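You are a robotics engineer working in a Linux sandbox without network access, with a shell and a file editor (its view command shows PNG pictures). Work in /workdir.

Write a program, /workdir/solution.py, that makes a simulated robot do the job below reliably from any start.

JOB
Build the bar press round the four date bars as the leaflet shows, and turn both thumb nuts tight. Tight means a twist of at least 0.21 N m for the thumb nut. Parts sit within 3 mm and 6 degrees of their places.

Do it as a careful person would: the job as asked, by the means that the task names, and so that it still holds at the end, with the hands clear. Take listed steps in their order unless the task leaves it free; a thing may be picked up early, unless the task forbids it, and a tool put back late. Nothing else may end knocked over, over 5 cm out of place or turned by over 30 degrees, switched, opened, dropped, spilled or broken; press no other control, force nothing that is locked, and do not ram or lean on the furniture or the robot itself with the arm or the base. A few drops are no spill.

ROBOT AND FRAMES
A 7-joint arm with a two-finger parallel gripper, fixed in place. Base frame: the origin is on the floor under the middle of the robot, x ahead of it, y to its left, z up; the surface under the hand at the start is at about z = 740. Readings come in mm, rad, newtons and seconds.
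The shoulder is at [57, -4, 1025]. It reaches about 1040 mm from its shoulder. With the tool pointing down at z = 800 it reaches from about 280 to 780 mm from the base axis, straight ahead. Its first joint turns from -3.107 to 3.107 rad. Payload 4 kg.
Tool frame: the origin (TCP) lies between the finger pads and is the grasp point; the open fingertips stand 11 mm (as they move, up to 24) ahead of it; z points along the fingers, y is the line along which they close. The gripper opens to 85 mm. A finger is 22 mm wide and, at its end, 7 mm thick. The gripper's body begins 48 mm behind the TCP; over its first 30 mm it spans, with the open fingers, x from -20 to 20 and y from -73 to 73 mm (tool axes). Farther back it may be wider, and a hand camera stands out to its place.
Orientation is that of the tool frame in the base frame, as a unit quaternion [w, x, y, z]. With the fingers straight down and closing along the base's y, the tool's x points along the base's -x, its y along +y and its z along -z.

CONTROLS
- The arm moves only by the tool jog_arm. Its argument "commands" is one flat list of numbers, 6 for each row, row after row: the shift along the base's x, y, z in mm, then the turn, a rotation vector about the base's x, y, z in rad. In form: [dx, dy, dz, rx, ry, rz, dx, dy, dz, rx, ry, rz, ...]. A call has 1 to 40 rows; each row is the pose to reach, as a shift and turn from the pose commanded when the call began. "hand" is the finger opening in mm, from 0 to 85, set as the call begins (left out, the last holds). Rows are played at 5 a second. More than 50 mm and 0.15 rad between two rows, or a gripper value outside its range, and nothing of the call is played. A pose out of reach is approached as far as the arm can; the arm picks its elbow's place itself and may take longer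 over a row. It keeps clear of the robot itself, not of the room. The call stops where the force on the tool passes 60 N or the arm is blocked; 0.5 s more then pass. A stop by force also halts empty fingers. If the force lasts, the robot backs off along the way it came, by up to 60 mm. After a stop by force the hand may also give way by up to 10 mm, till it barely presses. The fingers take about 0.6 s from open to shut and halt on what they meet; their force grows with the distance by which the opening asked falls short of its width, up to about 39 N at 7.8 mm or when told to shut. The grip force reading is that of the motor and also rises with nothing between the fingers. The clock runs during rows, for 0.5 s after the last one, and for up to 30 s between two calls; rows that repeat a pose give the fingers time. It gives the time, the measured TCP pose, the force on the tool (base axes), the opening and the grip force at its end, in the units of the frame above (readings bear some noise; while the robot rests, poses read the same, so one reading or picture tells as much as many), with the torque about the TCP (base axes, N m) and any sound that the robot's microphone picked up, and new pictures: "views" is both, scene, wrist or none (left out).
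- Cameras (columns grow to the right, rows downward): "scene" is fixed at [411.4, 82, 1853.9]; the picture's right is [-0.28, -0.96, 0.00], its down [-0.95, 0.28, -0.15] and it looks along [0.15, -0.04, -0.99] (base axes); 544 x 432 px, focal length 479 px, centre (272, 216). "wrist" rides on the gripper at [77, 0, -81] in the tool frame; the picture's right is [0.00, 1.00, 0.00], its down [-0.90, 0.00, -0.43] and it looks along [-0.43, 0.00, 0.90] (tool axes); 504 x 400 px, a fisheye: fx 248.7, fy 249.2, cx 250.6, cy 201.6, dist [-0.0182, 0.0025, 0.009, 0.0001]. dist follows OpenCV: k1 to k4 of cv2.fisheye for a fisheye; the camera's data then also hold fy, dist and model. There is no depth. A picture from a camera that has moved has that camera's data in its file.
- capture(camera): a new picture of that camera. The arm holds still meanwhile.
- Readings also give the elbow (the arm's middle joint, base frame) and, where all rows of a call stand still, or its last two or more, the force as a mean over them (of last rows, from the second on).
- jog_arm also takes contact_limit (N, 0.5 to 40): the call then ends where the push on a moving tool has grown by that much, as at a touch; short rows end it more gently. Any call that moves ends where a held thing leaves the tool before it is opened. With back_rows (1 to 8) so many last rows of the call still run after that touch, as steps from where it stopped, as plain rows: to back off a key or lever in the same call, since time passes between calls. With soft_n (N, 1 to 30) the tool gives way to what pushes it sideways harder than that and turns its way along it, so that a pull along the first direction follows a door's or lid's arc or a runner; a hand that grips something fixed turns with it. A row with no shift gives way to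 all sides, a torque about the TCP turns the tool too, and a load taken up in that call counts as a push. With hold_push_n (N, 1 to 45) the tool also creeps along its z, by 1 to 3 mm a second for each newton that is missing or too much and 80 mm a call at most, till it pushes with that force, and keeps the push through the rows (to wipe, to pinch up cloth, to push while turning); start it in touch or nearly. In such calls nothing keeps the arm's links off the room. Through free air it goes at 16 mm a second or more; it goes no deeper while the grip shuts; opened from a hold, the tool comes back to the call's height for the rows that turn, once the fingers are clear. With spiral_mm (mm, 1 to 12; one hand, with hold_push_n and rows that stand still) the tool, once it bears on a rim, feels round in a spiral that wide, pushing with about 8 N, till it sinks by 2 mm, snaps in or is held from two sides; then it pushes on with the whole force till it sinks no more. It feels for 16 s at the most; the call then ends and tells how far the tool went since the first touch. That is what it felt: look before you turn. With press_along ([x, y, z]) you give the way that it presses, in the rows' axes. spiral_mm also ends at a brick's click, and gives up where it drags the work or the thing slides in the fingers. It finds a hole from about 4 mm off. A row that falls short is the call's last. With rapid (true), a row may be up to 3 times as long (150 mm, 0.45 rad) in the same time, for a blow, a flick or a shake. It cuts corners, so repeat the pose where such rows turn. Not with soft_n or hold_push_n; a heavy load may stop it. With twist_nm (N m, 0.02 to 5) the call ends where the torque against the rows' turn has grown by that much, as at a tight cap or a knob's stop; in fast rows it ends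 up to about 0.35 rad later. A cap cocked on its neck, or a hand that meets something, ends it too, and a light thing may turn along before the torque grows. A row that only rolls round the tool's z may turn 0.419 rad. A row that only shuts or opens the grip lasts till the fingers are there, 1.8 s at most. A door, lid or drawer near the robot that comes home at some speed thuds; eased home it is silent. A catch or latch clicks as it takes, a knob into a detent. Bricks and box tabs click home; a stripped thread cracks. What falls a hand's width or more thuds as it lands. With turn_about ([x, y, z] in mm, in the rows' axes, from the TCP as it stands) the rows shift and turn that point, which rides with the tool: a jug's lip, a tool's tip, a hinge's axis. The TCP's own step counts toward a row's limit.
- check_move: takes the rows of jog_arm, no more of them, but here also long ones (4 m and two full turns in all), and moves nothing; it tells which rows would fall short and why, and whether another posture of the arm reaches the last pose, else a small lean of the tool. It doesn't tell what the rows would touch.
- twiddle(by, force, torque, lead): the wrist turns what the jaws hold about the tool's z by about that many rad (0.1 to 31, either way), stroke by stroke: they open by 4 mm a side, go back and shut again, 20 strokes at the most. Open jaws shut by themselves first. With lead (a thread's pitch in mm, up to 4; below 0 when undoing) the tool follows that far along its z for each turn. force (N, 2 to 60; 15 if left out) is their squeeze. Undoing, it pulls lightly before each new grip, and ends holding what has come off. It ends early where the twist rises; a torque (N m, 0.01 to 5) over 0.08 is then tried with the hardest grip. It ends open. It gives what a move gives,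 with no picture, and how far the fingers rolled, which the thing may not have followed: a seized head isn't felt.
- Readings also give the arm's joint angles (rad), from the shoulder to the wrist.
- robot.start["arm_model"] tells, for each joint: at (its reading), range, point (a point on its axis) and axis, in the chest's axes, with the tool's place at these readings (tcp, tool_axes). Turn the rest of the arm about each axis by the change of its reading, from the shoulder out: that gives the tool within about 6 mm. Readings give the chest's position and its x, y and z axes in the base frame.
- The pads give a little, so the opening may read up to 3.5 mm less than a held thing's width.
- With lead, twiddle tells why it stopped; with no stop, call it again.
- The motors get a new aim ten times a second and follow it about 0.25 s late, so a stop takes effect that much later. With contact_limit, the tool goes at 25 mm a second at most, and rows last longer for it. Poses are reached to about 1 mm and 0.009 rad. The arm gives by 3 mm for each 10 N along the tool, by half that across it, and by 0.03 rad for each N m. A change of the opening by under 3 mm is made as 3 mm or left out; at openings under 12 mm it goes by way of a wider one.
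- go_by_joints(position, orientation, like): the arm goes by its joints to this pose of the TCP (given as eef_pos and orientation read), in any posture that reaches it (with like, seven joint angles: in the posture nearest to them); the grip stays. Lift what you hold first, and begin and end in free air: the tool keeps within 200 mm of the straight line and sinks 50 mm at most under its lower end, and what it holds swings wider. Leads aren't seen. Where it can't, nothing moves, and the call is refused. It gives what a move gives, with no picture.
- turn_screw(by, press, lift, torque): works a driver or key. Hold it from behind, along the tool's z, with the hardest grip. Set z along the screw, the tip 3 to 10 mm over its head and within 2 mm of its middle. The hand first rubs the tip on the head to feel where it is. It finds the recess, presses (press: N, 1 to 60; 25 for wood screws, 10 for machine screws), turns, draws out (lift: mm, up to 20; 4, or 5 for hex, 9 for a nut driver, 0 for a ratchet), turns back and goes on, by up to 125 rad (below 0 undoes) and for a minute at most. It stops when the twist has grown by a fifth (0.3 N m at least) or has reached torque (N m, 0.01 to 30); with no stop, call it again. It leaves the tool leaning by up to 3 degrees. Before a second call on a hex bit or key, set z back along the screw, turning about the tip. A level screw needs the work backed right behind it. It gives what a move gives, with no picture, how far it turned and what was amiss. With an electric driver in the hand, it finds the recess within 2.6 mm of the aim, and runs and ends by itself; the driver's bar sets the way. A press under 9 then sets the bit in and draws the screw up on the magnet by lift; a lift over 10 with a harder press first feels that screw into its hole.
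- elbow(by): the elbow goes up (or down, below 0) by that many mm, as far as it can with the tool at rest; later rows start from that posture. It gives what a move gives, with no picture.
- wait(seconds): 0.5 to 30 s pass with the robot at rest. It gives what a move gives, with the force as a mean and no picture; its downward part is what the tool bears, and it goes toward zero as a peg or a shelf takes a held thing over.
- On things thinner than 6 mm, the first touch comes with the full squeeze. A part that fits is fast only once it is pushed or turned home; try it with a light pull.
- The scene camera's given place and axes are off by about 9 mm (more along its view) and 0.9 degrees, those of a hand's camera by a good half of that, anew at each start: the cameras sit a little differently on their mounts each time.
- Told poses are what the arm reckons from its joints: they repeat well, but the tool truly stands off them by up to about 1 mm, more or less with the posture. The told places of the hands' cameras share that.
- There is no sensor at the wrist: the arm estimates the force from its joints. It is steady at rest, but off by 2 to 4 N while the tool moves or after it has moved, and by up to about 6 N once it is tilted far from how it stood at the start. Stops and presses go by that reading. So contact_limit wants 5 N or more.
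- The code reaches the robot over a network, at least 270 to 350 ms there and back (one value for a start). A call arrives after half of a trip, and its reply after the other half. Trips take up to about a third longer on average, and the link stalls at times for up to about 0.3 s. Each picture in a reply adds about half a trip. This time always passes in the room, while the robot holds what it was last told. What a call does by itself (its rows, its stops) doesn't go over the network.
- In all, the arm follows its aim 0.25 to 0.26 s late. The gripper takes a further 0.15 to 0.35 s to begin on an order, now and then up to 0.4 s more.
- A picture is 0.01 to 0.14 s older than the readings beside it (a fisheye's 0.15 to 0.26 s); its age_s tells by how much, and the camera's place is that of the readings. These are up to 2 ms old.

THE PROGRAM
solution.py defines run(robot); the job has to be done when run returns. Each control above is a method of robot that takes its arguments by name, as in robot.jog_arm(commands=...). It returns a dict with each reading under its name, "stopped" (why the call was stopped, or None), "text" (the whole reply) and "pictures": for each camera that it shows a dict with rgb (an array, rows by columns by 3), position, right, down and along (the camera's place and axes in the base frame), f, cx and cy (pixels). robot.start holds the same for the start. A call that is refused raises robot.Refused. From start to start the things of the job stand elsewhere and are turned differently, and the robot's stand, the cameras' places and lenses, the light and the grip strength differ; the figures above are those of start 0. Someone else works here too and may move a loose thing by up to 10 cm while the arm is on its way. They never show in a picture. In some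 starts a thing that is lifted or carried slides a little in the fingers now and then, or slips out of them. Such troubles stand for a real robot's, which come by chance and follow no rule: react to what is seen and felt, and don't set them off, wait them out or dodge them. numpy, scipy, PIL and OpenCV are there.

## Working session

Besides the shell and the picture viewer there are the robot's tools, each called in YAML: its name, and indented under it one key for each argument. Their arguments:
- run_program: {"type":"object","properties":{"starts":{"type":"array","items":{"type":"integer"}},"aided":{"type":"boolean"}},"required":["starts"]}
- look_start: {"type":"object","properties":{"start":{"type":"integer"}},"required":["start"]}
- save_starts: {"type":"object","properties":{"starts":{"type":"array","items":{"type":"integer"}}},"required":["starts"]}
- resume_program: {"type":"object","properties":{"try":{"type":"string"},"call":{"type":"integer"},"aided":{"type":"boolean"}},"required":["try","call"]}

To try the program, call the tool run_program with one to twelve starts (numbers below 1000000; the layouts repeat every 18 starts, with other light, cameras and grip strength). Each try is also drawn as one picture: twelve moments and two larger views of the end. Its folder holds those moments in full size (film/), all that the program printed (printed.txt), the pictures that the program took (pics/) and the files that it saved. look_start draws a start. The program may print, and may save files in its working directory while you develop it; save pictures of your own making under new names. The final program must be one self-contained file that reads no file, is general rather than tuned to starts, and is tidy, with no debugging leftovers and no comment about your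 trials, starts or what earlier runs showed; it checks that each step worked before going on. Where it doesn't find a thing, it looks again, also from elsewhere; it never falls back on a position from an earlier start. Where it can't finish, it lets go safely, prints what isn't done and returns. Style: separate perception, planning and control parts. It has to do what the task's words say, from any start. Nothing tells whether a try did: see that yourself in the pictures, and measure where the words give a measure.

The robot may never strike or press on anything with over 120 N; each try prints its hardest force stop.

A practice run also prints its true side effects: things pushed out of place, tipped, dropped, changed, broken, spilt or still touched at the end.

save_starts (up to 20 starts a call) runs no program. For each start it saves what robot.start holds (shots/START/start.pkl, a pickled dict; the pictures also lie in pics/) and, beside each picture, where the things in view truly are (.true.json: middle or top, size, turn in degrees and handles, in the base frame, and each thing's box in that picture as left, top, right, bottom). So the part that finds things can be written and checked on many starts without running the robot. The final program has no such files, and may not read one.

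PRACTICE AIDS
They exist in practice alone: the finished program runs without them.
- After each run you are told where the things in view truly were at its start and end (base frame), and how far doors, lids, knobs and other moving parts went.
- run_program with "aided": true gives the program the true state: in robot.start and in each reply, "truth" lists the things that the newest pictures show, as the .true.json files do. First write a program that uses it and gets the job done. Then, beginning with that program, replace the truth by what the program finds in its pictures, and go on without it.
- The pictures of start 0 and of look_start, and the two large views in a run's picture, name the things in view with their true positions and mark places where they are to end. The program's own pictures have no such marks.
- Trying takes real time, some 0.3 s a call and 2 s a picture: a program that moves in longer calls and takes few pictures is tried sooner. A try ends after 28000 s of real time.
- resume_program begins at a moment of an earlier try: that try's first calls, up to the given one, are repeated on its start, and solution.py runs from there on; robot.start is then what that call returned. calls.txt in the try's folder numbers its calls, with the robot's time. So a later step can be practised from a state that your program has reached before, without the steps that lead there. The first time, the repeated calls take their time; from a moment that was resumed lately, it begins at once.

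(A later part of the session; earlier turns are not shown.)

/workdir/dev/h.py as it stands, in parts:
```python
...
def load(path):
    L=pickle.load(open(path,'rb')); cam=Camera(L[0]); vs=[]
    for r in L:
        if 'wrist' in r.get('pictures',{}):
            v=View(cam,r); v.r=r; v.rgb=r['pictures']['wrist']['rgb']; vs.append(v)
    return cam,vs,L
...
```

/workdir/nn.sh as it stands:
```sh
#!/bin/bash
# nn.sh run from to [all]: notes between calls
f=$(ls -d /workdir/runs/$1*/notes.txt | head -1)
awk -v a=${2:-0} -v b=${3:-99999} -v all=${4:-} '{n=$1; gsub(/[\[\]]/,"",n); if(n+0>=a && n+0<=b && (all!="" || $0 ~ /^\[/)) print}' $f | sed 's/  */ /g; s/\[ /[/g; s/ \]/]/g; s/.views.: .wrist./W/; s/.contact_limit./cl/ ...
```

run_program:
  starts: [54,57,58,59,60,62,65,66,67,68,70,71]
  aided: true

```text
start 54: the program ran to its end; ended at 1591 s after 459 calls; force stops 0; side effects: none; picture: runs/021_start54/film.png
truly, at the start (base frame, mm): press base middle [671.0, 44.0, 791.0], turned 167.0 degrees; grooved wall middle [741.0, 320.0, 762.0], turned -90.0 degrees; grooved wall middle [788.0, 320.0, 762.0], turned 90.0 degrees; parting plate middle [658.0, 408.0, 764.0], turned -90.0 degrees; parting plate middle [658.0, 364.0, 764.0], turned -90.0 degrees; parting plate middle [658.0, 320.0, 764.0], turned -90.0 degrees; parting plate middle [658.0, 276.0, 764.0], turned -90.0 degrees; parting plate middle [658.0, 232.0, 764.0], turned -90.0 degrees; date bar middle [548.0, 443.0, 758.0], turned -55.0 degrees; pressing block middle [537.0, -181.0, 765.0], turned -86.0 degrees; date bar middle [545.0, 348.0, 758.0], turned -90.0 degrees; pressing block middle [541.0, -239.0, 765.0], turned -86.0 degrees; date bar middle [545.0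, 292.0, 758.0], turned -90.0 degrees; pressing block middle [491.0, -286.0, 765.0], turned -87.0 degrees; date bar middle [545.0, 236.0, 758.0], turned -90.0 degrees; pressing block middle [578.0, -401.0, 763.0], turned 109.0 degrees
truly, at the end (base frame, mm): press base middle [655.0, 46.0, 791.0], turned 168.0 degrees; grooved wall middle [665.0, 93.0, 765.0], turned 168.0 degrees; grooved wall middle [646.0, -2.0, 765.0], turned -12.0 degrees; parting plate middle [725.0, 32.0, 767.0], turned -12.0 degrees; parting plate middle [587.0, 59.0, 767.0], turned -12.0 degrees; parting plate middle [690.0, 38.0, 767.0], turned -12.0 degrees; parting plate middle [655.0, 46.0, 767.0], turned -12.0 degrees; parting plate middle [622.0, 53.0, 767.0], turned -12.0 degrees; pressing block middle [638.0, 50.0, 788.0], turned -12.0 degrees; date bar middle [607.0, 56.0, 761.0], turned -11.0 degrees; pressing block middle [672.0, 43.0, 788.0], turned -12.0 degrees; pressing block middle [604.0, 57.0, 788.0], turned -12.0 degrees; pressing block middle [707.0, 36.0, 788.0], turned 169.0 degrees; press bridge middle [655.0, 46.0, 812.0], turned -12.0 degrees; spacer collar middle [550.0, 68.0, 825.0], turned -55.0 degrees; thumb nut middle [761.0, 24.0, 840.0], turned -38.0 degrees
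the bar was moved; looking again
The press is built and both nuts are tight.
calls 460 pics 200 robot s 1590.6 real 2381 cpu 91

start 57: the program ran to its end; ended at 2014 s after 534 calls; force stops 0; side effects: none; picture: runs/021_start57/film.png
truly, at the start (base frame, mm): press base middle [471.0, 87.0, 791.0], turned -54.0 degrees; grooved wall middle [598.0, 350.0, 762.0], turned -94.0 degrees; grooved wall middle [638.0, 370.0, 762.0], turned 90.0 degrees; parting plate middle [508.0, 458.0, 764.0], turned -90.0 degrees; parting plate middle [508.0, 414.0, 764.0], turned -90.0 degrees; parting plate middle [508.0, 370.0, 764.0], turned -90.0 degrees; parting plate middle [508.0, 326.0, 764.0], turned -90.0 degrees; parting plate middle [508.0, 282.0, 764.0], turned -90.0 degrees; date bar middle [406.0, 436.0, 758.0], turned 97.0 degrees; pressing block middle [394.0, -164.0, 765.0], turned -86.0 degrees; date bar middle [437.0, 517.0, 750.0], turned 89.0 degrees; pressing block middle [361.0, -230.0, 765.0], turned 108.0 degrees; date bar middle [395.0, 342.0, 758.0], turned -90.0 degrees; pressing block middle [402.0, -280.0, 765.0], turned -86.0 degrees; date bar middle [395.0, 286.0, 758.0], turned -90.0 degrees; pressing block middle [406.0, -338.0, 765.0], turned -86.0 degrees
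truly, at the end (base frame, mm): press base middle [471.0, 87.0, 791.0], turned -54.0 degrees; grooved wall middle [511.0, 115.0, 765.0], turned 126.0 degrees; grooved wall middle [432.0, 59.0, 765.0], turned -54.0 degrees; parting plate middle [430.0, 144.0, 767.0], turned -55.0 degrees; parting plate middle [512.0, 30.0, 767.0], turned -55.0 degrees; parting plate middle [492.0, 58.0, 767.0], turned -55.0 degrees; parting plate middle [471.0, 86.0, 767.0], turned -55.0 degrees; parting plate middle [451.0, 116.0, 767.0], turned -55.0 degrees; pressing block middle [440.0, 130.0, 788.0], turned -55.0 degrees; pressing block middle [461.0, 103.0, 788.0], turned 125.0 degrees; date bar middle [482.0, 72.0, 761.0], turned -53.0 degrees; pressing block middle [482.0, 74.0, 788.0], turned -55.0 degrees; date bar middle [462.0, 101.0, 761.0], turned -54.0 degrees; pressing block middle [502.0, 45.0, 788.0], turned -55.0 degrees; press bridge middle [471.0, 87.0, 812.0], turned -55.0 degrees; spacer collar middle [409.0, 175.0, 826.0], turned 167.0 degrees
Not finished: the nuts don't get tight. The press isn't screwed down. Not built in: nothing.
calls 535 pics 222 robot s 2013.7 real 3070 cpu 73

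start 58: the program ran to its end; ended at 1574 s after 447 calls; force stops 0; side effects: none; picture: runs/021_start58/film.png
truly, at the start (base frame, mm): press base middle [530.0, 0.0, 791.0], turned 10.0 degrees; grooved wall middle [641.0, 320.0, 762.0], turned -90.0 degrees; grooved wall middle [688.0, 320.0, 762.0], turned 90.0 degrees; parting plate middle [558.0, 408.0, 764.0], turned -90.0 degrees; parting plate middle [558.0, 364.0, 764.0], turned -90.0 degrees; parting plate middle [558.0, 320.0, 764.0], turned -90.0 degrees; parting plate middle [558.0, 276.0, 764.0], turned -90.0 degrees; parting plate middle [558.0, 232.0, 764.0], turned -90.0 degrees; date bar middle [456.0, 420.0, 758.0], turned -31.0 degrees; pressing block middle [448.0, -183.0, 765.0], turned -90.0 degrees; date bar middle [445.0, 348.0, 758.0], turned -90.0 degrees; pressing block middle [448.0, -241.0, 765.0], turned -90.0 degrees; date bar middle [445.0, 292.0, 758.0], turned -90.0 degrees; pressing block middle [448.0, -299.0, 765.0], turned -90.0 degrees; date bar middle [445.0, 236.0, 758.0], turned -90.0 degrees; pressing block middle [448.0, -357.0, 765.0], turned -90.0 degrees
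truly, at the end (base frame, mm): press base middle [530.0, 0.0, 791.0], turned 10.0 degrees; grooved wall middle [522.0, 47.0, 765.0], turned -170.0 degrees; grooved wall middle [539.0, -47.0, 765.0], turned 10.0 degrees; parting plate middle [600.0, 13.0, 767.0], turned -170.0 degrees; parting plate middle [462.0, -13.0, 767.0], turned -170.0 degrees; parting plate middle [565.0, 6.0, 767.0], turned -170.0 degrees; parting plate middle [531.0, 0.0, 767.0], turned -170.0 degrees; parting plate middle [496.0, -7.0, 767.0], turned -170.0 degrees; pressing block middle [478.0, -8.0, 788.0], turned -170.0 degrees; pressing block middle [514.0, -2.0, 788.0], turned -170.0 degrees; pressing block middle [583.0, 11.0, 788.0], turned -170.0 degrees; pressing block middle [549.0, 3.0, 788.0], turned -170.0 degrees; press bridge middle [531.0, 1.0, 812.0], turned 10.0 degrees; spacer collar middle [636.0, 20.0, 825.0], turned -5.0 degrees; spacer collar middle [424.0, -19.0, 825.0], turned -122.0 degrees; thumb nut middle [636.0, 19.0, 839.0], turned 57.0 degrees
The press is built and both nuts are tight.
calls 448 pics 191 robot s 1573.7 real 2446 cpu 68

start 59: the program ran to its end; ended at 1669 s after 463 calls; force stops 0; side effects: none; picture: runs/021_start59/film.png
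truly, at the start (base frame, mm): press base middle [574.0, 21.0, 791.0], turned 172.0 degrees; grooved wall middle [691.0, 320.0, 762.0], turned -90.0 degrees; grooved wall middle [735.0, 280.0, 762.0], turned -92.0 degrees; parting plate middle [608.0, 408.0, 764.0], turned -90.0 degrees; parting plate middle [608.0, 364.0, 764.0], turned -90.0 degrees; parting plate middle [608.0, 320.0, 764.0], turned -90.0 degrees; parting plate middle [608.0, 276.0, 764.0], turned -90.0 degrees; parting plate middle [608.0, 232.0, 764.0], turned -90.0 degrees; date bar middle [495.0, 404.0, 758.0], turned -90.0 degrees; pressing block middle [503.0, -187.0, 765.0], turned -91.0 degrees; date bar middle [495.0, 348.0, 758.0], turned -90.0 degrees; pressing block middle [484.0, -248.0, 765.0], turned 70.0 degrees; date bar middle [475.0, 302.0, 758.0], turned 87.0 degrees; pressing block middle [501.0, -303.0, 765.0], turned -91.0 degrees; date bar middle [495.0, 236.0, 758.0], turned -90.0 degrees; pressing block middle [538.0, -380.0, 765.0], turned -34.0 degrees
truly, at the end (base frame, mm): press base middle [574.0, 21.0, 791.0], turned 172.0 degrees; grooved wall middle [581.0, 69.0, 765.0], turned 172.0 degrees; grooved wall middle [567.0, -26.0, 765.0], turned -8.0 degrees; parting plate middle [643.0, 12.0, 767.0], turned -9.0 degrees; parting plate middle [504.0, 31.0, 767.0], turned -8.0 degrees; parting plate middle [609.0, 16.0, 767.0], turned -9.0 degrees; parting plate middle [574.0, 21.0, 767.0], turned -9.0 degrees; parting plate middle [539.0, 26.0, 767.0], turned -9.0 degrees; pressing block middle [522.0, 29.0, 788.0], turned -9.0 degrees; pressing block middle [591.0, 19.0, 788.0], turned 172.0 degrees; pressing block middle [626.0, 14.0, 788.0], turned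 -9.0 degrees; pressing block middle [557.0, 24.0, 788.0], turned 171.0 degrees; press bridge middle [574.0, 21.0, 812.0], turned -8.0 degrees; spacer collar middle [467.0, 38.0, 825.0], turned -55.0 degrees; thumb nut middle [467.0, 37.0, 840.0], turned 66.0 degrees; thumb nut middle [680.0, 6.0, 840.0], turned 55.0 degrees
the beam was moved; looking again
The press is built and both nuts are tight.
calls 464 pics 202 robot s 1668.3 real 2518 cpu 92

start 60: the program ran to its end; ended at 1501 s after 428 calls; force stops 0; side effects: none; picture: runs/021_start60/film.png
truly, at the start (base frame, mm): press base middle [523.0, 38.0, 791.0], turned 154.0 degrees; grooved wall middle [641.0, 320.0, 762.0], turned -90.0 degrees; grooved wall middle [688.0, 320.0, 762.0], turned 90.0 degrees; parting plate middle [558.0, 408.0, 764.0], turned -90.0 degrees; parting plate middle [558.0, 364.0, 764.0], turned -90.0 degrees; parting plate middle [558.0, 320.0, 764.0], turned -90.0 degrees; parting plate middle [558.0, 276.0, 764.0], turned -90.0 degrees; parting plate middle [558.0, 232.0, 764.0], turned -90.0 degrees; date bar middle [506.0, 463.0, 750.0], turned -89.0 degrees; pressing block middle [439.0, -187.0, 765.0], turned -85.0 degrees; date bar middle [463.0, 384.0, 758.0], turned -25.0 degrees; pressing block middle [541.0, -242.0, 765.0], turned -4.0 degrees; date bar middle [445.0, 292.0, 758.0], turned -90.0 degrees; pressing block middle [402.0, -294.0, 765.0], turned -82.0 degrees; date bar middle [445.0, 236.0, 758.0], turned -90.0 degrees; pressing block middle [449.0, -409.0, 763.0], turned -66.0 degrees
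truly, at the end (base frame, mm): press base middle [523.0, 38.0, 791.0], turned 155.0 degrees; grooved wall middle [544.0, 81.0, 765.0], turned 155.0 degrees; grooved wall middle [503.0, -6.0, 765.0], turned -25.0 degrees; parting plate middle [587.0, 7.0, 767.0], turned -25.0 degrees; parting plate middle [460.0, 68.0, 767.0], turned -25.0 degrees; parting plate middle [555.0, 23.0, 767.0], turned -25.0 degrees; parting plate middle [524.0, 37.0, 767.0], turned -25.0 degrees; parting plate middle [493.0, 54.0, 767.0], turned -25.0 degrees; pressing block middle [475.0, 61.0, 788.0], turned -25.0 degrees; pressing block middle [539.0, 30.0, 788.0], turned 155.0 degrees; pressing block middle [508.0, 46.0, 788.0], turned -25.0 degrees; pressing block middle [572.0, 16.0, 788.0], turned -25.0 degrees; press bridge middle [524.0, 37.0, 812.0], turned -25.0 degrees; spacer collar middle [426.0, 84.0, 825.0], turned -50.0 degrees; spacer collar middle [620.0, -8.0, 825.0], turned 49.0 degrees; thumb nut middle [621.0, -9.0, 840.0], turned 0.0 degrees
The press is built and both nuts are tight.
calls 429 pics 184 robot s 1500.8 real 2327 cpu 68

start 62: the program ran to its end; ended at 1692 s after 475 calls; force stops 0; side effects: none; picture: runs/021_start62/film.png
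truly, at the start (base frame, mm): press base middle [659.0, -11.0, 791.0], turned -91.0 degrees; grooved wall middle [747.0, 236.0, 762.0], turned 91.0 degrees; grooved wall middle [788.0, 270.0, 762.0], turned 90.0 degrees; parting plate middle [658.0, 358.0, 764.0], turned -90.0 degrees; parting plate middle [658.0, 314.0, 764.0], turned -90.0 degrees; parting plate middle [658.0, 270.0, 764.0], turned -90.0 degrees; parting plate middle [658.0, 226.0, 764.0], turned -90.0 degrees; parting plate middle [658.0, 182.0, 764.0], turned -90.0 degrees; date bar middle [547.0, 410.0, 756.0], turned 127.0 degrees; pressing block middle [556.0, -244.0, 765.0], turned -93.0 degrees; date bar middle [545.0, 298.0, 758.0], turned -90.0 degrees; pressing block middle [553.0, -302.0, 765.0], turned -93.0 degrees; date bar middle [545.0, 242.0, 758.0], turned -90.0 degrees; pressing block middle [606.0, -358.0, 765.0], turned 97.0 degrees; date bar middle [545.0, 186.0, 758.0], turned -90.0 degrees; pressing block middle [505.0, -437.0, 765.0], turned -24.0 degrees
truly, at the end (base frame, mm): press base middle [659.0, -11.0, 791.0], turned -91.0 degrees; grooved wall middle [610.0, -10.0, 765.0], turned -91.0 degrees; grooved wall middle [707.0, -12.0, 765.0], turned 89.0 degrees; parting plate middle [658.0, -81.0, 767.0], turned -91.0 degrees; parting plate middle [660.0, 59.0, 767.0], turned -91.0 degrees; parting plate middle [658.0, -46.0, 767.0], turned -91.0 degrees; parting plate middle [660.0, 24.0, 767.0], turned -91.0 degrees; parting plate middle [658.0, -11.0, 767.0], turned -91.0 degrees; pressing block middle [660.0, 6.0, 788.0], turned -91.0 degrees; pressing block middle [660.0, -28.0, 788.0], turned -91.0 degrees; pressing block middle [659.0, -63.0, 788.0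], turned 89.0 degrees; pressing block middle [660.0, 42.0, 788.0], turned 89.0 degrees; press bridge middle [658.0, -11.0, 812.0], turned -91.0 degrees; spacer collar middle [658.0, -118.0, 826.0], turned -162.0 degrees; spacer collar middle [659.0, 97.0, 824.0], turned 21.0 degrees; thumb nut middle [660.0, 97.0, 839.0], turned -97.0 degrees
the plate isn't held as it should be (opening 0.0 mm); looking again
the nut isn't held as it should be (opening 16.0 mm); looking again
the arm didn't get there: stopped in row 1: the held thing left the tool; the commanded pose is now the measured one; looking again
The press is built and both nuts are tight.
calls 476 pics 214 robot s 1691.4 real 2554 cpu 136

start 65: the program ran to its end; ended at 2154 s after 562 calls; force stops 0; side effects: none; picture: runs/021_start65/film.png
truly, at the start (base frame, mm): press base middle [563.0, 161.0, 791.0], turned -27.0 degrees; grooved wall middle [691.0, 420.0, 762.0], turned -90.0 degrees; grooved wall middle [738.0, 420.0, 762.0], turned 90.0 degrees; parting plate middle [608.0, 508.0, 764.0], turned -90.0 degrees; parting plate middle [608.0, 464.0, 764.0], turned -90.0 degrees; parting plate middle [608.0, 420.0, 764.0], turned -90.0 degrees; parting plate middle [608.0, 376.0, 764.0], turned -90.0 degrees; parting plate middle [608.0, 332.0, 764.0], turned -90.0 degrees; date bar middle [526.0, 542.0, 758.0], turned 12.0 degrees; pressing block middle [442.0, -98.0, 765.0], turned -69.0 degrees; date bar middle [495.0, 448.0, 758.0], turned -90.0 degrees; pressing block middle [501.0, -149.0, 765.0], turned -84.0 degrees; date bar middle [495.0, 392.0, 758.0], turned -90.0 degrees; pressing block middle [462.0, -223.0, 765.0], turned -69.0 degrees; date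 bar middle [495.0, 336.0, 758.0], turned -90.0 degrees; pressing block middle [484.0, -299.0, 765.0], turned 93.0 degrees
truly, at the end (base frame, mm): press base middle [563.0, 161.0, 791.0], turned -27.0 degrees; grooved wall middle [585.0, 204.0, 765.0], turned 154.0 degrees; grooved wall middle [541.0, 118.0, 765.0], turned -26.0 degrees; parting plate middle [626.0, 130.0, 767.0], turned -26.0 degrees; parting plate middle [501.0, 193.0, 767.0], turned -27.0 degrees; parting plate middle [595.0, 146.0, 767.0], turned -27.0 degrees; parting plate middle [563.0, 162.0, 767.0], turned -27.0 degrees; parting plate middle [532.0, 178.0, 767.0], turned -26.0 degrees; pressing block middle [516.0, 185.0, 788.0], turned -26.0 degrees; pressing block middle [579.0, 154.0, 788.0], turned -27.0 degrees; pressing block middle [547.0, 170.0, 788.0], turned -27.0 degrees; pressing block middle [611.0, 138.0, 788.0], turned 153.0 degrees; press bridge middle [563.0, 161.0, 812.0], turned -27.0 degrees; spacer collar middle [660.0, 114.0, 825.0], turned -90.0 degrees; thumb nut middle [466.0, 210.0, 840.0], turned 64.0 degrees; thumb nut middle [659.0, 113.0, 840.0], turned -61.0 degrees
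the wall was moved; looking again
the arm didn't get there: stopped in row 10: the held thing left the tool; the commanded pose is now the measured one; looking again
Not finished: the nuts don't get tight. The press isn't screwed down. Not built in: nothing.
calls 563 pics 250 robot s 2154.3 real 3221 cpu 156

start 66: the program ran to its end; ended at 2051 s after 548 calls; force stops 0; side effects: none; picture: runs/021_start66/film.png
truly, at the start (base frame, mm): press base middle [524.0, 113.0, 791.0], turned 161.0 degrees; grooved wall middle [641.0, 420.0, 762.0], turned -90.0 degrees; grooved wall middle [688.0, 420.0, 762.0], turned 90.0 degrees; parting plate middle [558.0, 508.0, 764.0], turned -90.0 degrees; parting plate middle [558.0, 464.0, 764.0], turned -90.0 degrees; parting plate middle [558.0, 420.0, 764.0], turned -90.0 degrees; parting plate middle [558.0, 376.0, 764.0], turned -90.0 degrees; parting plate middle [558.0, 332.0, 764.0], turned -90.0 degrees; date bar middle [445.0, 504.0, 758.0], turned -90.0 degrees; pressing block middle [433.0, -100.0, 765.0], turned -78.0 degrees; date bar middle [445.0, 448.0, 758.0], turned -90.0 degrees; pressing block middle [445.0, -156.0, 765.0], turned -78.0 degrees; date bar middle [631.0, 564.0, 754.0], turned 97.0 degrees; pressing block middle [457.0, -213.0, 765.0], turned -78.0 degrees; date bar middle [440.0, 391.0, 758.0], turned -109.0 degrees; pressing block middle [497.0, -290.0, 765.0], turned 24.0 degrees
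truly, at the end (base frame, mm): press base middle [523.0, 113.0, 791.0], turned 161.0 degrees; grooved wall middle [539.0, 159.0, 765.0], turned 161.0 degrees; grooved wall middle [508.0, 67.0, 765.0], turned -19.0 degrees; parting plate middle [590.0, 91.0, 767.0], turned -19.0 degrees; parting plate middle [458.0, 135.0, 767.0], turned -18.0 degrees; parting plate middle [557.0, 102.0, 767.0], turned -19.0 degrees; parting plate middle [524.0, 114.0, 767.0], turned -18.0 degrees; parting plate middle [491.0, 124.0, 767.0], turned -18.0 degrees; pressing block middle [474.0, 131.0, 788.0], turned -18.0 degrees; pressing block middle [507.0, 119.0, 788.0], turned -18.0 degrees; date bar middle [573.0, 94.0, 761.0], turned 162.0 degrees; pressing block middle [539.0, 108.0, 788.0], turned -18.0 degrees; pressing block middle [574.0, 97.0, 788.0], turned 162.0 degrees; press bridge middle [524.0, 113.0, 812.0], turned -19.0 degrees; spacer collar middle [422.0, 148.0, 825.0], turned -49.0 degrees; thumb nut middle [626.0, 79.0, 840.0], turned 48.0 degrees
Not finished: the nuts don't get tight. The press isn't screwed down. Not built in: nothing.
calls 549 pics 231 robot s 2050.5 real 3072 cpu 79

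start 67: the program ran to its end; ended at 2130 s after 558 calls; force stops 0; side effects: none; picture: runs/021_start67/film.png
truly, at the start (base frame, mm): press base middle [572.0, 36.0, 791.0], turned -18.0 degrees; grooved wall middle [691.0, 320.0, 762.0], turned -90.0 degrees; grooved wall middle [738.0, 320.0, 762.0], turned 90.0 degrees; parting plate middle [608.0, 408.0, 764.0], turned -90.0 degrees; parting plate middle [608.0, 364.0, 764.0], turned -90.0 degrees; parting plate middle [608.0, 320.0, 764.0], turned -90.0 degrees; parting plate middle [608.0, 276.0, 764.0], turned -90.0 degrees; parting plate middle [608.0, 232.0, 764.0], turned -90.0 degrees; date bar middle [514.0, 450.0, 757.0], turned -153.0 degrees; pressing block middle [498.0, -183.0, 765.0], turned -90.0 degrees; date bar middle [495.0, 348.0, 758.0], turned -90.0 degrees; pressing block middle [610.0, -383.0, 765.0], turned -77.0 degrees; date bar middle [495.0, 292.0, 758.0], turned -90.0 degrees; pressing block middle [450.0, -252.0, 765.0], turned -53.0 degrees; date bar middle [495.0, 236.0, 758.0], turned -90.0 degrees; pressing block middle [483.0, -400.0, 764.0], turned 138.0 degrees
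truly, at the end (base frame, mm): press base middle [572.0, 36.0, 791.0], turned -19.0 degrees; grooved wall middle [588.0, 82.0, 765.0], turned 161.0 degrees; grooved wall middle [557.0, -10.0, 765.0], turned -19.0 degrees; parting plate middle [639.0, 14.0, 767.0], turned -18.0 degrees; parting plate middle [506.0, 58.0, 767.0], turned -18.0 degrees; parting plate middle [606.0, 25.0, 767.0], turned -18.0 degrees; parting plate middle [573.0, 35.0, 767.0], turned -18.0 degrees; parting plate middle [540.0, 48.0, 767.0], turned -18.0 degrees; pressing block middle [556.0, 41.0, 788.0], turned -18.0 degrees; pressing block middle [589.0, 31.0, 788.0], turned -18.0 degrees; pressing block middle [523.0, 54.0, 788.0], turned -19.0 degrees; pressing block middle [623.0, 20.0, 788.0], turned -18.0 degrees; press bridge middle [572.0, 37.0, 812.0], turned 161.0 degrees; spacer collar middle [470.0, 71.0, 825.0], turned -114.0 degrees; spacer collar middle [675.0, 2.0, 825.0], turned -163.0 degrees; thumb nut middle [470.0, 70.0, 840.0], turned 172.0 degrees
the wall was moved; looking again
Not finished: the nuts don't get tight. The press isn't screwed down. Not built in: nothing.
calls 559 pics 237 robot s 2129.4 real 3224 cpu 118

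start 68: the program ran to its end; ended at 613 s after 193 calls; force stops 0; side effects: none; picture: runs/021_start68/film.png
truly, at the start (base frame, mm): press base middle [639.0, 89.0, 791.0], turned 165.0 degrees; grooved wall middle [691.0, 420.0, 762.0], turned -90.0 degrees; grooved wall middle [738.0, 420.0, 762.0], turned 90.0 degrees; parting plate middle [608.0, 508.0, 764.0], turned -90.0 degrees; parting plate middle [608.0, 464.0, 764.0], turned -90.0 degrees; parting plate middle [608.0, 420.0, 764.0], turned -90.0 degrees; parting plate middle [608.0, 376.0, 764.0], turned -90.0 degrees; parting plate middle [608.0, 332.0, 764.0], turned -90.0 degrees; date bar middle [495.0, 504.0, 758.0], turned -90.0 degrees; pressing block middle [507.0, -100.0, 765.0], turned -92.0 degrees; date bar middle [495.0, 448.0, 758.0], turned -90.0 degrees; pressing block middle [505.0, -158.0, 765.0], turned -92.0 degrees; date bar middle [495.0, 392.0, 758.0], turned -90.0 degrees; pressing block middle [536.0, -224.0, 765.0], turned 94.0 degrees; date bar middle [495.0, 336.0, 758.0], turned -90.0 degrees; pressing block middle [500.0, -301.0, 765.0], turned 74.0 degrees
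truly, at the end (base frame, mm): press base middle [639.0, 89.0, 791.0], turned 165.0 degrees; grooved wall middle [652.0, 136.0, 765.0], turned 165.0 degrees; grooved wall middle [627.0, 43.0, 765.0], turned -15.0 degrees; parting plate middle [572.0, 108.0, 767.0], turned -15.0 degrees; parting plate middle [673.0, 80.0, 767.0], turned -15.0 degrees; parting plate middle [663.0, 214.0, 742.0], turned 105.0 degrees; parting plate middle [639.0, 89.0, 767.0], turned -15.0 degrees; parting plate middle [605.0, 99.0, 767.0], turned -15.0 degrees; date bar middle [495.0, 504.0, 758.0], turned -90.0 degrees; pressing block middle [507.0, -100.0, 765.0], turned -92.0 degrees; date bar middle [495.0, 448.0, 758.0], turned -90.0 degrees; date bar middle [495.0, 392.0, 758.0], turned -90.0 degrees; pressing block middle [536.0, -224.0, 765.0], turned 94.0 degrees; date bar middle [495.0, 336.0, 758.0], turned -90.0 degrees; pressing block middle [500.0, -301.0, 765.0], turned 74.0 degrees; press bridge middle [657.0, -165.0, 755.0], turned -92.0 degrees
the plate isn't held as it should be (opening 0.0 mm); looking again
the arm didn't get there: stopped in row 9: the held thing left the tool; the commanded pose is now the measured one; looking again
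the plate isn't held as it should be (opening 0.0 mm); looking again
the plate isn't held as it should be (opening 0.0 mm); looking again
Not finished: row 1 steps farther than a row can; nothing moved. The press isn't screwed down. Not built in: plate, bar, bar, bar, bar, block, block, block, block, beam, spacer, spacer, nut, nut.
calls 193 pics 107 robot s 612.9 real 773 cpu 107

start 70: the program ran to its end; ended at 1719 s after 491 calls; force stops 0; side effects: none; picture: runs/021_start70/film.png
truly, at the start (base frame, mm): press base middle [597.0, 8.0, 791.0], turned -124.0 degrees; grooved wall middle [737.0, 325.0, 762.0], turned -89.0 degrees; grooved wall middle [784.0, 326.0, 762.0], turned 91.0 degrees; parting plate middle [652.0, 411.0, 764.0], turned -89.0 degrees; parting plate middle [653.0, 367.0, 764.0], turned -89.0 degrees; parting plate middle [654.0, 323.0, 764.0], turned -89.0 degrees; parting plate middle [655.0, 279.0, 764.0], turned -89.0 degrees; parting plate middle [656.0, 235.0, 764.0], turned -89.0 degrees; date bar middle [533.0, 419.0, 758.0], turned 34.0 degrees; pressing block middle [539.0, -193.0, 765.0], turned -90.0 degrees; date bar middle [540.0, 349.0, 758.0], turned -89.0 degrees; pressing block middle [539.0, -251.0, 765.0], turned -90.0 degrees; date bar middle [542.0, 293.0, 758.0], turned -89.0 degrees; pressing block middle [539.0, -309.0, 765.0], turned -90.0 degrees; date bar middle [543.0, 237.0, 758.0], turned -89.0 degrees; pressing block middle [517.0, -400.0, 765.0], turned 144.0 degrees
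truly, at the end (base frame, mm): press base middle [597.0, 9.0, 791.0], turned -124.0 degrees; grooved wall middle [557.0, 36.0, 765.0], turned -124.0 degrees; grooved wall middle [637.0, -18.0, 765.0], turned 56.0 degrees; parting plate middle [637.0, 67.0, 767.0], turned -125.0 degrees; parting plate middle [558.0, -49.0, 767.0], turned -124.0 degrees; parting plate middle [617.0, 38.0, 767.0], turned -124.0 degrees; parting plate middle [596.0, 10.0, 767.0], turned -124.0 degrees; parting plate middle [578.0, -20.0, 767.0], turned -124.0 degrees; pressing block middle [567.0, -35.0, 788.0], turned -125.0 degrees; pressing block middle [607.0, 22.0, 788.0], turned -124.0 degrees; pressing block middle [588.0, -6.0, 788.0], turned -125.0 degrees; pressing block middle [627.0, 52.0, 788.0], turned -124.0 degrees; press bridge middle [597.0, 9.0, 812.0], turned 56.0 degrees; spacer collar middle [536.0, -80.0, 825.0], turned -88.0 degrees; spacer collar middle [658.0, 97.0, 825.0], turned -34.0 degrees; thumb nut middle [658.0, 98.0, 840.0], turned 145.0 degrees
the nut was moved; looking again
The press is built and both nuts are tight.
calls 492 pics 213 robot s 1718.4 real 2577 cpu 100

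start 71: the program ran to its end; ended at 2037 s after 550 calls; force stops 0; side effects: none; picture: runs/021_start71/film.png
truly, at the start (base frame, mm): press base middle [585.0, 67.0, 791.0], turned 46.0 degrees; grooved wall middle [691.0, 370.0, 762.0], turned -90.0 degrees; grooved wall middle [738.0, 370.0, 762.0], turned 90.0 degrees; parting plate middle [608.0, 458.0, 764.0], turned -90.0 degrees; parting plate middle [608.0, 414.0, 764.0], turned -90.0 degrees; parting plate middle [608.0, 370.0, 764.0], turned -90.0 degrees; parting plate middle [608.0, 326.0, 764.0], turned -90.0 degrees; parting plate middle [608.0, 282.0, 764.0], turned -90.0 degrees; date bar middle [495.0, 454.0, 758.0], turned -90.0 degrees; pressing block middle [498.0, -133.0, 765.0], turned -90.0 degrees; date bar middle [546.0, 509.0, 755.0], turned 75.0 degrees; pressing block middle [498.0, -191.0, 765.0], turned -90.0 degrees; date bar middle [489.0, 371.0, 758.0], turned -24.0 degrees; pressing block middle [498.0, -249.0, 765.0], turned -90.0 degrees; date bar middle [495.0, 286.0, 758.0], turned -90.0 degrees; pressing block middle [497.0, -342.0, 765.0], turned 159.0 degrees
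truly, at the end (base frame, mm): press base middle [585.0, 67.0, 791.0], turned 46.0 degrees; grooved wall middle [550.0, 100.0, 765.0], turned -134.0 degrees; grooved wall middle [620.0, 33.0, 765.0], turned 46.0 degrees; parting plate middle [632.0, 118.0, 767.0], turned -134.0 degrees; parting plate middle [537.0, 16.0, 767.0], turned -134.0 degrees; parting plate middle [609.0, 92.0, 767.0], turned -134.0 degrees; parting plate middle [584.0, 68.0, 767.0], turned -134.0 degrees; parting plate middle [560.0, 41.0, 767.0], turned -134.0 degrees; pressing block middle [549.0, 28.0, 788.0], turned -133.0 degrees; pressing block middle [572.0, 53.0, 788.0], turned -134.0 degrees; pressing block middle [597.0, 79.0, 788.0], turned -133.0 degrees; pressing block middle [622.0, 104.0, 788.0], turned -133.0 degrees; press bridge middle [584.0, 67.0, 812.0], turned 46.0 degrees; spacer collar middle [510.0, -10.0, 826.0], turned -165.0 degrees; spacer collar middle [660.0, 145.0, 825.0], turned -57.0 degrees; thumb nut middle [660.0, 145.0, 840.0], turned 96.0 degrees
the block isn't held as it should be (opening 0.0 mm); looking again
Not finished: the nuts don't get tight. The press isn't screwed down. Not built in: nothing.
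calls 551 pics 238 robot s 2036.5 real 3048 cpu 112
```

```bash
cd /workdir; for r in 021_start57 021_start66; do echo $r; grep -E "twi|run down" runs/$r/notes.txt | sed 's/  */ /g; s/the twist at the wrist rose to the torque asked for/TIGHT/g; s/l\[.*q7//; s/.lead.: 1.2, .torque.: 0.3//; s/array//g; s/TEXT mean force: [^t]*//' | cut -c1-260 | sed -n '1,34p' | grep twi; done; grep -h twi runs/021*/notes.txt | grep -o "stopped: .*" | sed 's/[0-9.]\+/N/g' | sort | uniq -c
```

```text
021_start57
 354 twi 1006s {'by': 31, } -> [533.1, 0.2, 863.4]  -3.0 16.232 torque: [0.29, 0.23, 0.18] fingers rolled: 16.232 strokes: 6
 355 twi 1065s {'by': 15.4, } -> [532.7, -0.5, 861.9]  -2.971 12.566 torque: [0.13, -0.07, 0.16] fingers rolled: 12.566 strokes: 5
 356 twi 1090s {'by': 2.9, } -> [533.2, -0.6, 861.6]  -2.731 2.862 torque: [0.19, 0.27, 0.16] fingers rolled: 2.862 strokes: 3
 377 twi 1209s {'by': 31, } -> [407.5, 174.7, 864.8]  -3.054 16.406 torque: [0.06, 0.13, 0.12] fingers rolled: 16.406 strokes: 6
 378 twi 1269s {'by': 15.3, } -> [407.5, 174.7, 862.4]  -3.058 12.392 torque: [0.01, 0.11, 0.1] fingers rolled: 12.392 strokes: 5
 379 twi 1294s {'by': 2.9, } -> [407.1, 174.8, 862.4]  -2.847 2.862 torque: [0.11, 0.23, 0.13] fingers rolled: 2.862 strokes: 3
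 387 twi 1320s {'by': 2.5, } -> [533.0, -0.6, 860.7]  -2.005 2.513 torque: [0.28, 0.17, 0.17] fingers rolled: 2.513 strokes: 2
 393 twi 1342s {'by': 2.5, } -> [407.2, 174.7, 861.7]  -2.108 2.513 torque: [0.11, 0.11, -0.03] fingers rolled: 2.513 strokes: 2
 398 twi 1362s {'by': 2.5, } -> [533.3, -0.5, 859.1]  -2.033 2.513 torque: [0.06, -0.12, -0.03] fingers rolled: 2.513 strokes: 2
 404 twi 1384s {'by': 2.5, } -> [407.3, 174.9, 860.6]  -2.114 2.513 torque: [0.0, 0.16, 0.04] fingers rolled: 2.513 strokes: 2
 409 twi 1410s {'by': 2.5, } -> [533.5, -0.6, 859.3]  -0.161 TIGHT 0.838 torque: [0.47, 0.11, 0.06] fingers rolled: 0.838 strokes: 2 stopped: TIGHT
 414 twi 1439s {'by': 2.5, } -> [406.9, 175.7, 860.4]  -1.733 2.513 torque: [0.25, 0.07, -0.08] fingers rolled: 2.513 strokes: 3
 419 twi 1458s {'by': 2.5, } -> [532.8, -0.0, 859.7]  -2.054 2.513 torque: [0.17, 0.01, -0.01] fingers rolled: 2.513 strokes: 2
 425 twi 1481s {'by': 2.5, } -> [407.4, 175.0, 861.0]  -2.124 2.513 torque: [0.16, 0.02, 0.05] fingers rolled: 2.513 strokes: 2
 430 twi 1510s {'by': 2.5, } -> [533.1, -0.6, 859.5]  -2.028 2.513 torque: [-0.17, 0.31, 0.04] fingers rolled: 2.513 strokes: 3
 436 twi 1533s {'by': 2.5, } -> [408.1, 175.6, 861.7]  -2.121 2.513 torque: [0.15, 0.1, 0.07] fingers rolled: 2.513 strokes: 2
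 441 twi 1561s {'by': 2.5, } -> [532.9, -0.6, 860.4]  -2.03 2.513 torque: [0.28, -0.03, 0.07] fingers rolled: 2.513 strokes: 3
 447 twi 1583s {'by': 2.5, } -> [407.2, 176.6, 860.9]  -2.128 2.513 torque: [0.23, 0.01, 0.07] fingers rolled: 2.513 strokes: 2
 452 twi 1603s {'by': 2.5, } -> [533.9, 0.2, 859.7]  -2.04 2.513 torque: [0.22, 0.13, -0.11] fingers rolled: 2.513 strokes: 2
021_start66
 356 twi 1016s {'by': 31, } -> [625.9, 78.7, 865.7]  -2.84 15.882 torque: [-0.3, 0.17, 0.09] fingers rolled: 15.882 strokes: 6
 357 twi 1075s {'by': 15.8, } -> [625.9, 78.7, 863.6]  -2.841 12.566 torque: [-0.26, 0.05, 0.0] fingers rolled: 12.566 strokes: 5
 358 twi 1104s {'by': 3.2, } -> [626.4, 78.6, 863.2]  -0.176 3.211 torque: [0.05, 0.08, 0.08] fingers rolled: 3.211 strokes: 3
 399 twi 1278s {'by': 31, } -> [421.2, 146.8, 865.2]  -3.056 16.581 torque: [-0.22, -0.16, -0.08] fingers rolled: 16.581 strokes: 6
 400 twi 1337s {'by': 15.1, } -> [421.3, 147.1, 862.9]  -3.063 12.566 torque: [-0.49, -0.12, 0.07] fingers rolled: 12.566 strokes: 5
 401 twi 1362s {'by': 2.5, } -> [420.8, 147.3, 862.9]  -2.571 2.513 torque: [-0.05, -0.13, 0.06] fingers rolled: 2.513 strokes: 3
 409 twi 1388s {'by': 2.5, } -> [625.7, 78.6, 861.7]  -2.121 2.513 torque: [-0.17, -0.08, 0.07] fingers rolled: 2.513 strokes: 2
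 415 twi 1409s {'by': 2.5, } -> [421.1, 147.3, 861.4]  -2.094 2.513 torque: [-0.11, 0.02, 0.03] fingers rolled: 2.513 strokes: 2
 420 twi 1429s {'by': 2.5, } -> [625.8, 78.5, 861.7]  -2.166 2.513 torque: [-0.2, -0.01, 0.04] fingers rolled: 2.513 strokes: 2
 426 twi 1468s {'by': 2.5, } -> [421.5, 146.6, 860.4]  -1.41 TIGHT 2.286 torque: [-0.21, 0.08, -0.02] fingers rolled: 2.286 strokes: 4 stopped: TIGHT
 431 twi 1489s {'by': 2.5, } -> [625.0, 78.5, 861.1]  -2.175 2.513 torque: [-0.24, 0.01, 0.02] fingers rolled: 2.513 strokes: 2
 437 twi 1516s {'by': 2.5, } -> [420.5, 147.2, 861.5]  -0.391 TIGHT 0.384 torque: [0.07, -0.07, 0.07] fingers rolled: 0.384 strokes: 2 stopped: TIGHT
 442 twi 1540s {'by': 2.5, } -> [625.7, 79.1, 861.0]  -1.028 TIGHT 1.047 torque: [-0.11, 0.12, -0.04] fingers rolled: 1.047 strokes: 3 stopped: TIGHT
 447 twi 1560s {'by': 2.5, } -> [420.2, 145.6, 861.2]  -2.112 2.513 torque: [-0.25, -0.36, -0.02] fingers rolled: 2.513 strokes: 2
 452 twi 1586s {'by': 2.5, } -> [625.7, 79.3, 861.1]  -0.995 TIGHT 1.169 torque: [-0.2, 0.11, -0.04] fingers rolled: 1.169 strokes: 3 stopped: TIGHT
 457 twi 1609s {'by': 2.5, } -> [421.3, 147.4, 860.8]  -0.387 TIGHT 0.384 torque: [0.0, -0.15, 0.09] fingers rolled: 0.384 strokes: 2 stopped: TIGHT
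 462 twi 1631s {'by': 2.5, } -> [626.4, 78.6, 860.5]  -0.457 TIGHT 0.506 torque: [-0.06, -0.02, 0.01] fingers rolled: 0.506 strokes: 2 stopped: TIGHT
 467 twi 1649s {'by': 2.5, } -> [420.8, 146.1, 860.6]  -2.119 2.513 torque: [-0.12, 0.21, 0.03] fingers rolled: 2.513 strokes: 2
 472 twi 1694s {'by': 2.5, } -> [625.6, 79.3, 860.9]  -0.993 TIGHT 1.972 torque: [-0.14, -0.17, 0.05] fingers rolled: 1.972 strokes: 5 stopped: TIGHT
     90 stopped: the twist at the wrist rose to the torque asked for
```

```bash
cd /workdir; W=250 ./nn.sh 021_start68 100 193 | grep -v "press True\|height" | cut -c1-240; W=230 ./nn.sh 021_start68 184 193 a | grep jog
```

```text
[101] held plate 639.1 88.9 872.4 y-105.2 t0.4 s0.60 d [-0.57 -0. -0.01] [0.52 -0.18 0.01] | true d[0.09 -0.05 0.42] y-15 t0
[102] held plate 638.7 89.3 806.5 y-104.9 t0.8 s0.60 d [-1.08 0. -0.07] [-0.07 0.33 -0.29] | true d[-0.28 0.31 0.48] y-15 t1
[105] held plate 638.9 90.2 789.3 y-105.5 t1.0 s0.58 d [-0.28 -0.03 -0.09] [0.5 -0.02 -0.03] | true d[-0.05 0.18 0.3] y-16 t1
[111] SEATED plate 639.4 89.7 767.0 y-105.4 t0.5 s0.72 off [-0.15 0.83 -0.01] | true d[0.44 0.69 -0.04] y-15 t0
[111] ===== plate
[113] settle plate 609.2 419.9 765.0 y-180.0 t0.0 s0.70 | true d[1.16 -0.14 0.98] y-90 t0
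[113] plan cost 1.8 open 22 at [0. 0. 12.5] lean 0.0 tool lean 0.0 4 None 0.1s
[115] settle plate 608.9 420.1 764.9 y-179.9 t0.0 s0.68 | true d[0.91 0.14 0.89] y-90 t0
[120] TROUBLE the arm didn't get there: stopped in row 9: the held thing left the tool; the commanded pose is now the measured one
[130] fallen plate 666.8 207.9 744.1 y37.1 t92.6 s0.75 c0.72 | true d[0.82 0.9 2.07] y-143 t90; plate 605.9 99.8 766.0 y75.2 t1.9 s0.72 c0.61 | true d[-0.1 0.76 -1.01] y-15 t0; plate 641.2 97.3 766.4 y74.5 t0.0 s0.57 c0.32 | true d[2.24 8.3
[130] loose 16 [397. -450.5] [814. 593.5] mat 603.8 -190.4 744.0 y177.9 t0.0 s0.67; mat 596.3 419.3 744.1 y0.0 t0.0 s0.63; rack 608.5 420.1 753.0 y90.0 t0.0 s0.73; base 638.7 89.3 791.6 y164.9 t0.2 s0.68; wall 625.8 42.7 765.2 y-15.3 t0.3 s
[130] ===== plate
[132] settle plate 609.1 463.8 764.9 y-179.9 t0.0 s0.69 | true d[1.09 -0.16 0.92] y-90 t0
[132] plan cost 4.8 open 22 at [0. 0. 12.5] lean 0.0 tool lean 0.0 4 None 0.5s
[134] settle plate 608.5 464.1 764.7 y-180.0 t0.0 s0.67 | true d[0.47 0.13 0.72] y-90 t0
[139] held plate 672.5 78.7 873.1 y-105.2 t0.5 s0.58 d [-0.89 -0.04 -0.19] [0.05 0.22 -0.14] | true d[-0.54 -0.31 1.1] y-15 t0
[140] held plate 672.3 80.3 806.5 y-105.3 t0.5 s0.61 d [-0.86 -0.07 -0.25] [0.05 0.15 -0.09] | true d[-0.67 0.34 1.46] y-15 t0
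[143] held plate 671.8 80.1 789.1 y-105.2 t0.3 s0.53 d [-0.62 -0.03 -0.03] [0.38 0.42 -0.18] | true d[-0.21 0.09 1.05] y-15 t0
[149] SEATED plate 673.0 80.2 766.5 y-105.1 t0.6 s0.70 off [-0.09 0.98 -0.05] | true d[0.05 0.21 -0.49] y-15 t0
[149] ===== plate
[151] settle plate 608.4 507.9 764.4 y-179.9 t0.0 s0.73 | true d[0.39 -0.14 0.36] y-90 t0
[151] plan cost 13.2 open 22 at [22. 0. 12.5] lean 8.0 tool lean 8.0 4 None 3.2s
[153] settle plate 608.3 508.1 764.3 y179.9 t0.0 s0.71 | true d[0.26 0.06 0.29] y-90 t0
[158] held plate 571.1 106.8 872.8 y-105.2 t0.8 s0.68 d [-0.33 -0.11 0.08] [0.65 -0.22 0.1] | true d[0.07 0.83 1.79] y-15 t2
[159] held plate 571.1 108.8 806.4 y-105.2 t0.9 s0.63 d [0.07 -0.11 -0.1] [0.58 0.15 0.01] | true d[-0.9 0.82 2.42] y-15 t2
[162] held plate 570.9 108.1 788.9 y-105.3 t0.3 s0.67 d [-0.41 -0.1 0.13] [0.5 -0.21 0.08] | true d[-0.11 0.06 1.92] y-15 t2
[167] SEATED plate 571.8 107.8 766.8 y-105.4 t0.7 s0.77 off [0.06 1.09 0.05] | true d[-0.21 -0.24 -0.23] y-15 t0
[167] ===== plate
[169] settle plate 666.2 207.4 742.7 y37.1 t90.0 s0.73 | true d[0.24 0.38 0.73] y-143 t90
[169] plan cost 126.1 open 50 at [0. 0.85 16.] lean 90.0 tool lean 0.0 32.0 [-0. -1. 0.] 0.2s
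[171] settle plate 666.2 207.3 742.9 y36.9 t90.0 s0.76 | true d[0.18 0.3 0.95] y-143 t90
[173] TROUBLE the plate isn't held as it should be (opening 0.0 mm)
[184] fallen plate 662.0 216.4 742.0 y37.9 t90.0 s0.72 c0.69 | true d[0.01 0.39 0.05] y-58 t90
[184] loose 14 [397. -450.5] [814. 593.5] mat 603.8 -190.4 744.0 y177.9 t0.0 s0.67; mat 596.3 419.3 744.1 y0.0 t0.0 s0.63; rack 608.2 419.8 753.2 y90.1 t0.0 s0.70; base 638.6 89.1 791.5 y165.0 t0.2 s0.68; wall 625.9 42.5 765.1 y-15.2 t0.2 s
[184] ===== plate
[186] settle plate 661.8 216.5 742.9 y38.0 t90.0 s0.72 | true d[-0.19 0.48 0.88] y-58 t90
[186] plan cost 126.1 open 50 at [-0. -0.85 16.] lean 90.0 tool lean 0.0 32.0 [-0. 1. -0.] 0.2s
[188] settle plate 661.6 216.5 743.1 y37.8 t90.0 s0.76 | true d[-0.38 0.5 1.07] y-58 t90
[190] TROUBLE the plate isn't held as it should be (opening 0.0 mm)
 184 jog 573s [-15.49 -58.11 -0.12] {W} -> [623.7, 30.8, 879.4] l[-0.09 -0.07] y-104.6 F[-0.4, 0.2, 1.0] g84.7/0.1 q7 0.787 
 185 jog 596s [-10.39 223.72 -0.08] {W, 'hand': 60} -> [613.5, 255.0, 878.3] l[0.11 0.04] y-142.2 F[-0.8, -0.8, -0.1] g60.0/0.0 q7 -0.096 
 186 jog 598s [73.54 -95.16 1.02] {W, 'hand': 60} -> [686.9, 159.8, 879.1] l[0. -0.] y-142.2 F[-0.4, 0.8, -0.7] g60.0/0.0 q7 0.134 
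 187 jog 600s [-25.09 56.68 0.22] {'hand': np.float64(50.0)} -> [661.9, 216.5, 879.9] l[-0.11 -0.04] y-142.2 F[-1.2, -1.1, -0.2] g50.2/0.1 q7 0.031 
 188 jog 605s [-0.09 -0.02 -104.21] {W, cl: 8} -> [661.3, 216.5, 775.2] l[-0.07 -0.15] y-141.8 F[-0.2, 1.1, -0.3] g50.2/0.0 q7 -0.012 
 189 jog 607s [0.33 0.01 -9.62] {cl: 6} -> [661.5, 216.9, 765.8] l[-0.11 -0.04] y-142.3 F[0.2, 0.6, 0.7] g50.2/0.1 q7 -0.023 
 190 jog 610s [0. 0. 0.] {'hand': 0.0} -> [662.4, 217.2, 767.6] l[-0.07 -0.15] y-142.3 F[-1.0, 1.0, 2.9] g0.0/16.4 q7 -0.021 
 191 jog 611s [0. 0. 111.8] -> [661.7, 216.4, 812.4] l[0.07 -0.22] y-142.3 F[-0.5, -0.7, -0.2] g0.0/18.4 q7 -0.002 stopped in row 3: the held thing left the tool; the commanded pose is now the measured one 
 192 jog 613s [0. 0. 66.99] -> [661.7, 216.9, 879.6] l[0.04 -0.11] y-142.3 F[-0.7, -0.4, 0.6] g0.0/18.9 q7 0.038 
```

```bash
cd /workdir/dev; cat > t34.py <<'E'
import pickle,glob,sys,numpy as np
for d in sys.argv[1:]:
    d=glob.glob('/workdir/runs/'+d)[0]
    L=pickle.load(open(d+'/log.pkl','rb')); C=pickle.load(open(d+'/dbg.pkl','rb'))[0]
    def nut(n,step,p):
        while 0<=n<len(L):
            c=[t for t in L[n].get('truth',[]) if 'nut' in t['name'] and np.linalg.norm(np.subtract(t['centre'],p)[:2])<8]
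            if c: return c[0]
            n+=step
    out=[]
    for n,(name,kw) in enumerate(C):
        if name=='twiddle' and n>0 and C[n-1][0]!='twiddle' and kw['by']<10:
            p=L[n]['eef_pos']; a=nut(n-1,-1,p); b=nut(n+1,1,p)
            if a and b: out.append(f"{'AB'[int(p[1]*1000+p[0]>L[n]['eef_pos'][1]*0+ 0 and 0)] if 0 else int(p[0])}:{(a['yaw']-b['yaw']+20)%360-20:.0f}/{np.degrees(L[n]['fingers rolled']):.0f}s{L[n]['strokes']}{'T' if L[n]['stopped'] else ''}")
    g=max(r['finger_force'] for r in L)
    print(d[-7:],'grip',g,' '.join(out))
E
python3 t34.py 021_start{54,57,58,59,60,62,65,66,67,70,71}
```

```text
start54 grip 39.6 
start57 grip 20.5 
start58 grip 44.5 
start59 grip 31.3 
start60 grip 31.7 
start62 grip 38.6 
start65 grip 23.5 
start66 grip 27.6 
start67 grip 29.5 
start70 grip 23.5 
start71 grip 24.6 
```

```bash
cd /workdir/dev; python3 - <<'E'
import pickle
d='/workdir/runs/021_start57'
L=pickle.load(open(d+'/log.pkl','rb')); C=pickle.load(open(d+'/dbg.pkl','rb'))[0]
for n in range(404,416): print(n,C[n][0],[(t['name'],t['centre'],t['yaw']) for t in L[n].get('truth',[]) if 'nut' in t['name'] or 'spacer' in t['name']], len(L[n].get('truth',[])))
print(L[409]['text'][:900])
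E
cd ..; for r in runs/021*; do echo -n "${r:9} "; grep twi $r/notes.txt | grep "'by': 2.5" | sed -E 's/.*fingers rolled: ([0-9.]+) strokes: ([0-9]+)( stopped)?.*/\1s\2\3/; s/ stopped/T/; s/2.513//' | tr '\n' ' '; echo; done
```

```text
404 twiddle [] 16
405 jog_arm [] 16
406 jog_arm [] 16
407 jog_arm [] 16
408 jog_arm [] 16
409 twiddle [] 16
410 jog_arm [] 16
411 jog_arm [] 16
412 jog_arm [] 16
413 jog_arm [] 16
414 twiddle [] 16
415 jog_arm [] 16
time_s: 1409.7
eef_pos: [533.5, -0.6, 859.3]
orientation: [0.001, 0.99, -0.141, 0.001]
force: [1.6, -3.2, 1.8]
mean force: [0.91, -2.66, 1.67]
torque: [0.47, 0.11, 0.06]
finger_gap: 45.2
finger_force: 0.0
joint angles: [0.12, 0.593, 0.187, 1.695, -0.134, 0.866, -0.161]
elbow: [294.9, 23.0, 1372.8]
chest position: [0.0, -0.0, 1025.0]
chest axes: [[1.0, 0.0, 0.0], [0.0, 1.0, 0.0], [0.0, 0.0, 1.0]]
fingers rolled: 0.838
strokes: 2
stopped: the twist at the wrist rose to the torque asked for
start54 s2 s2 s2 s2 s2 1.92s3T 0.035s2T 0.017s2T 0.297s2T 
start57 s2 s2 s2 s2 0.838s2T s3 s2 s2 s3 s2 s3 s2 s2 s2 0.96s2T s2 0.96s2T s2 s3 s4 s2 s4 s2 s4 s2 s5 s2 s5 
start58 s2 s2 s2 s2 1.553s3T 0.733s2T 0.367s2T s3 0.017s2T 0.192s2T 0.384s2T 0.017s2T 
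start59 s2 s2 s2 s3 0.192s2T 0.192s2T s3 0.942s2T 0.192s2T 0.192s2T 0.14s2T 
start60 s3 s2 s2 s2 2.286s3T s3 0.384s2T 0.035s2T 0.908s2T 0.506s2T 
start62 2.286s3T s2 0.017s2T s2 0.017s2T s2 0.0s2T s2 0.017s2T 1.92s3T 0.0s2T 0.0s2T 
start65 s2 s2 s2 s2 s2 s2 s4 0.017s2T s3 s3 s3 s2 s3 s3 1.92s3T s3 s3 0.035s2T s2 s2 s3 0.017s2T s2 0.035s2T s3 0.017s2T s3 0.017s2T 
start66 s3 s2 s2 s2 2.286s4T s2 0.384s2T 1.047s3T s2 1.169s3T 0.384s2T 0.506s2T s2 1.972s5T s2 0.524s2T s2 0.524s2T s2 1.78s4T 0.384s2T 0.559s2T s2 1.03s2T 0.384s2T 0.0s2T s2 0.017s2T 0.995s4T 
start67 s2 s2 s2 s2 s2 0.314s2T s3 0.367s2T s3 0.367s2T 0.192s2T 0.384s2T s3 0.367s2T s3 0.384s2T s3 0.367s2T s2 0.384s2T 0.017s2T 0.367s2T s2 s2 s2 0.384s2T 0.192s2T 0.384s2T 
start68 
start70 s2 s2 s2 s2 s2 s2 s2 0.192s2T s2 0.192s2T 0.192s2T s2 s3 0.192s2T 0.175s2T 0.192s2T 0.175s2T 
start71 s2 s2 s2 s2 0.192s2T 0.367s2T s4 0.017s2T s4 0.192s2T s3 s2 s2 s3 1.065s3T 0.297s2T 0.384s2T s3 s4 0.297s2T s3 s2 1.623s5T s2 1.047s3T s2 1.047s3T 0.297s2T 
```

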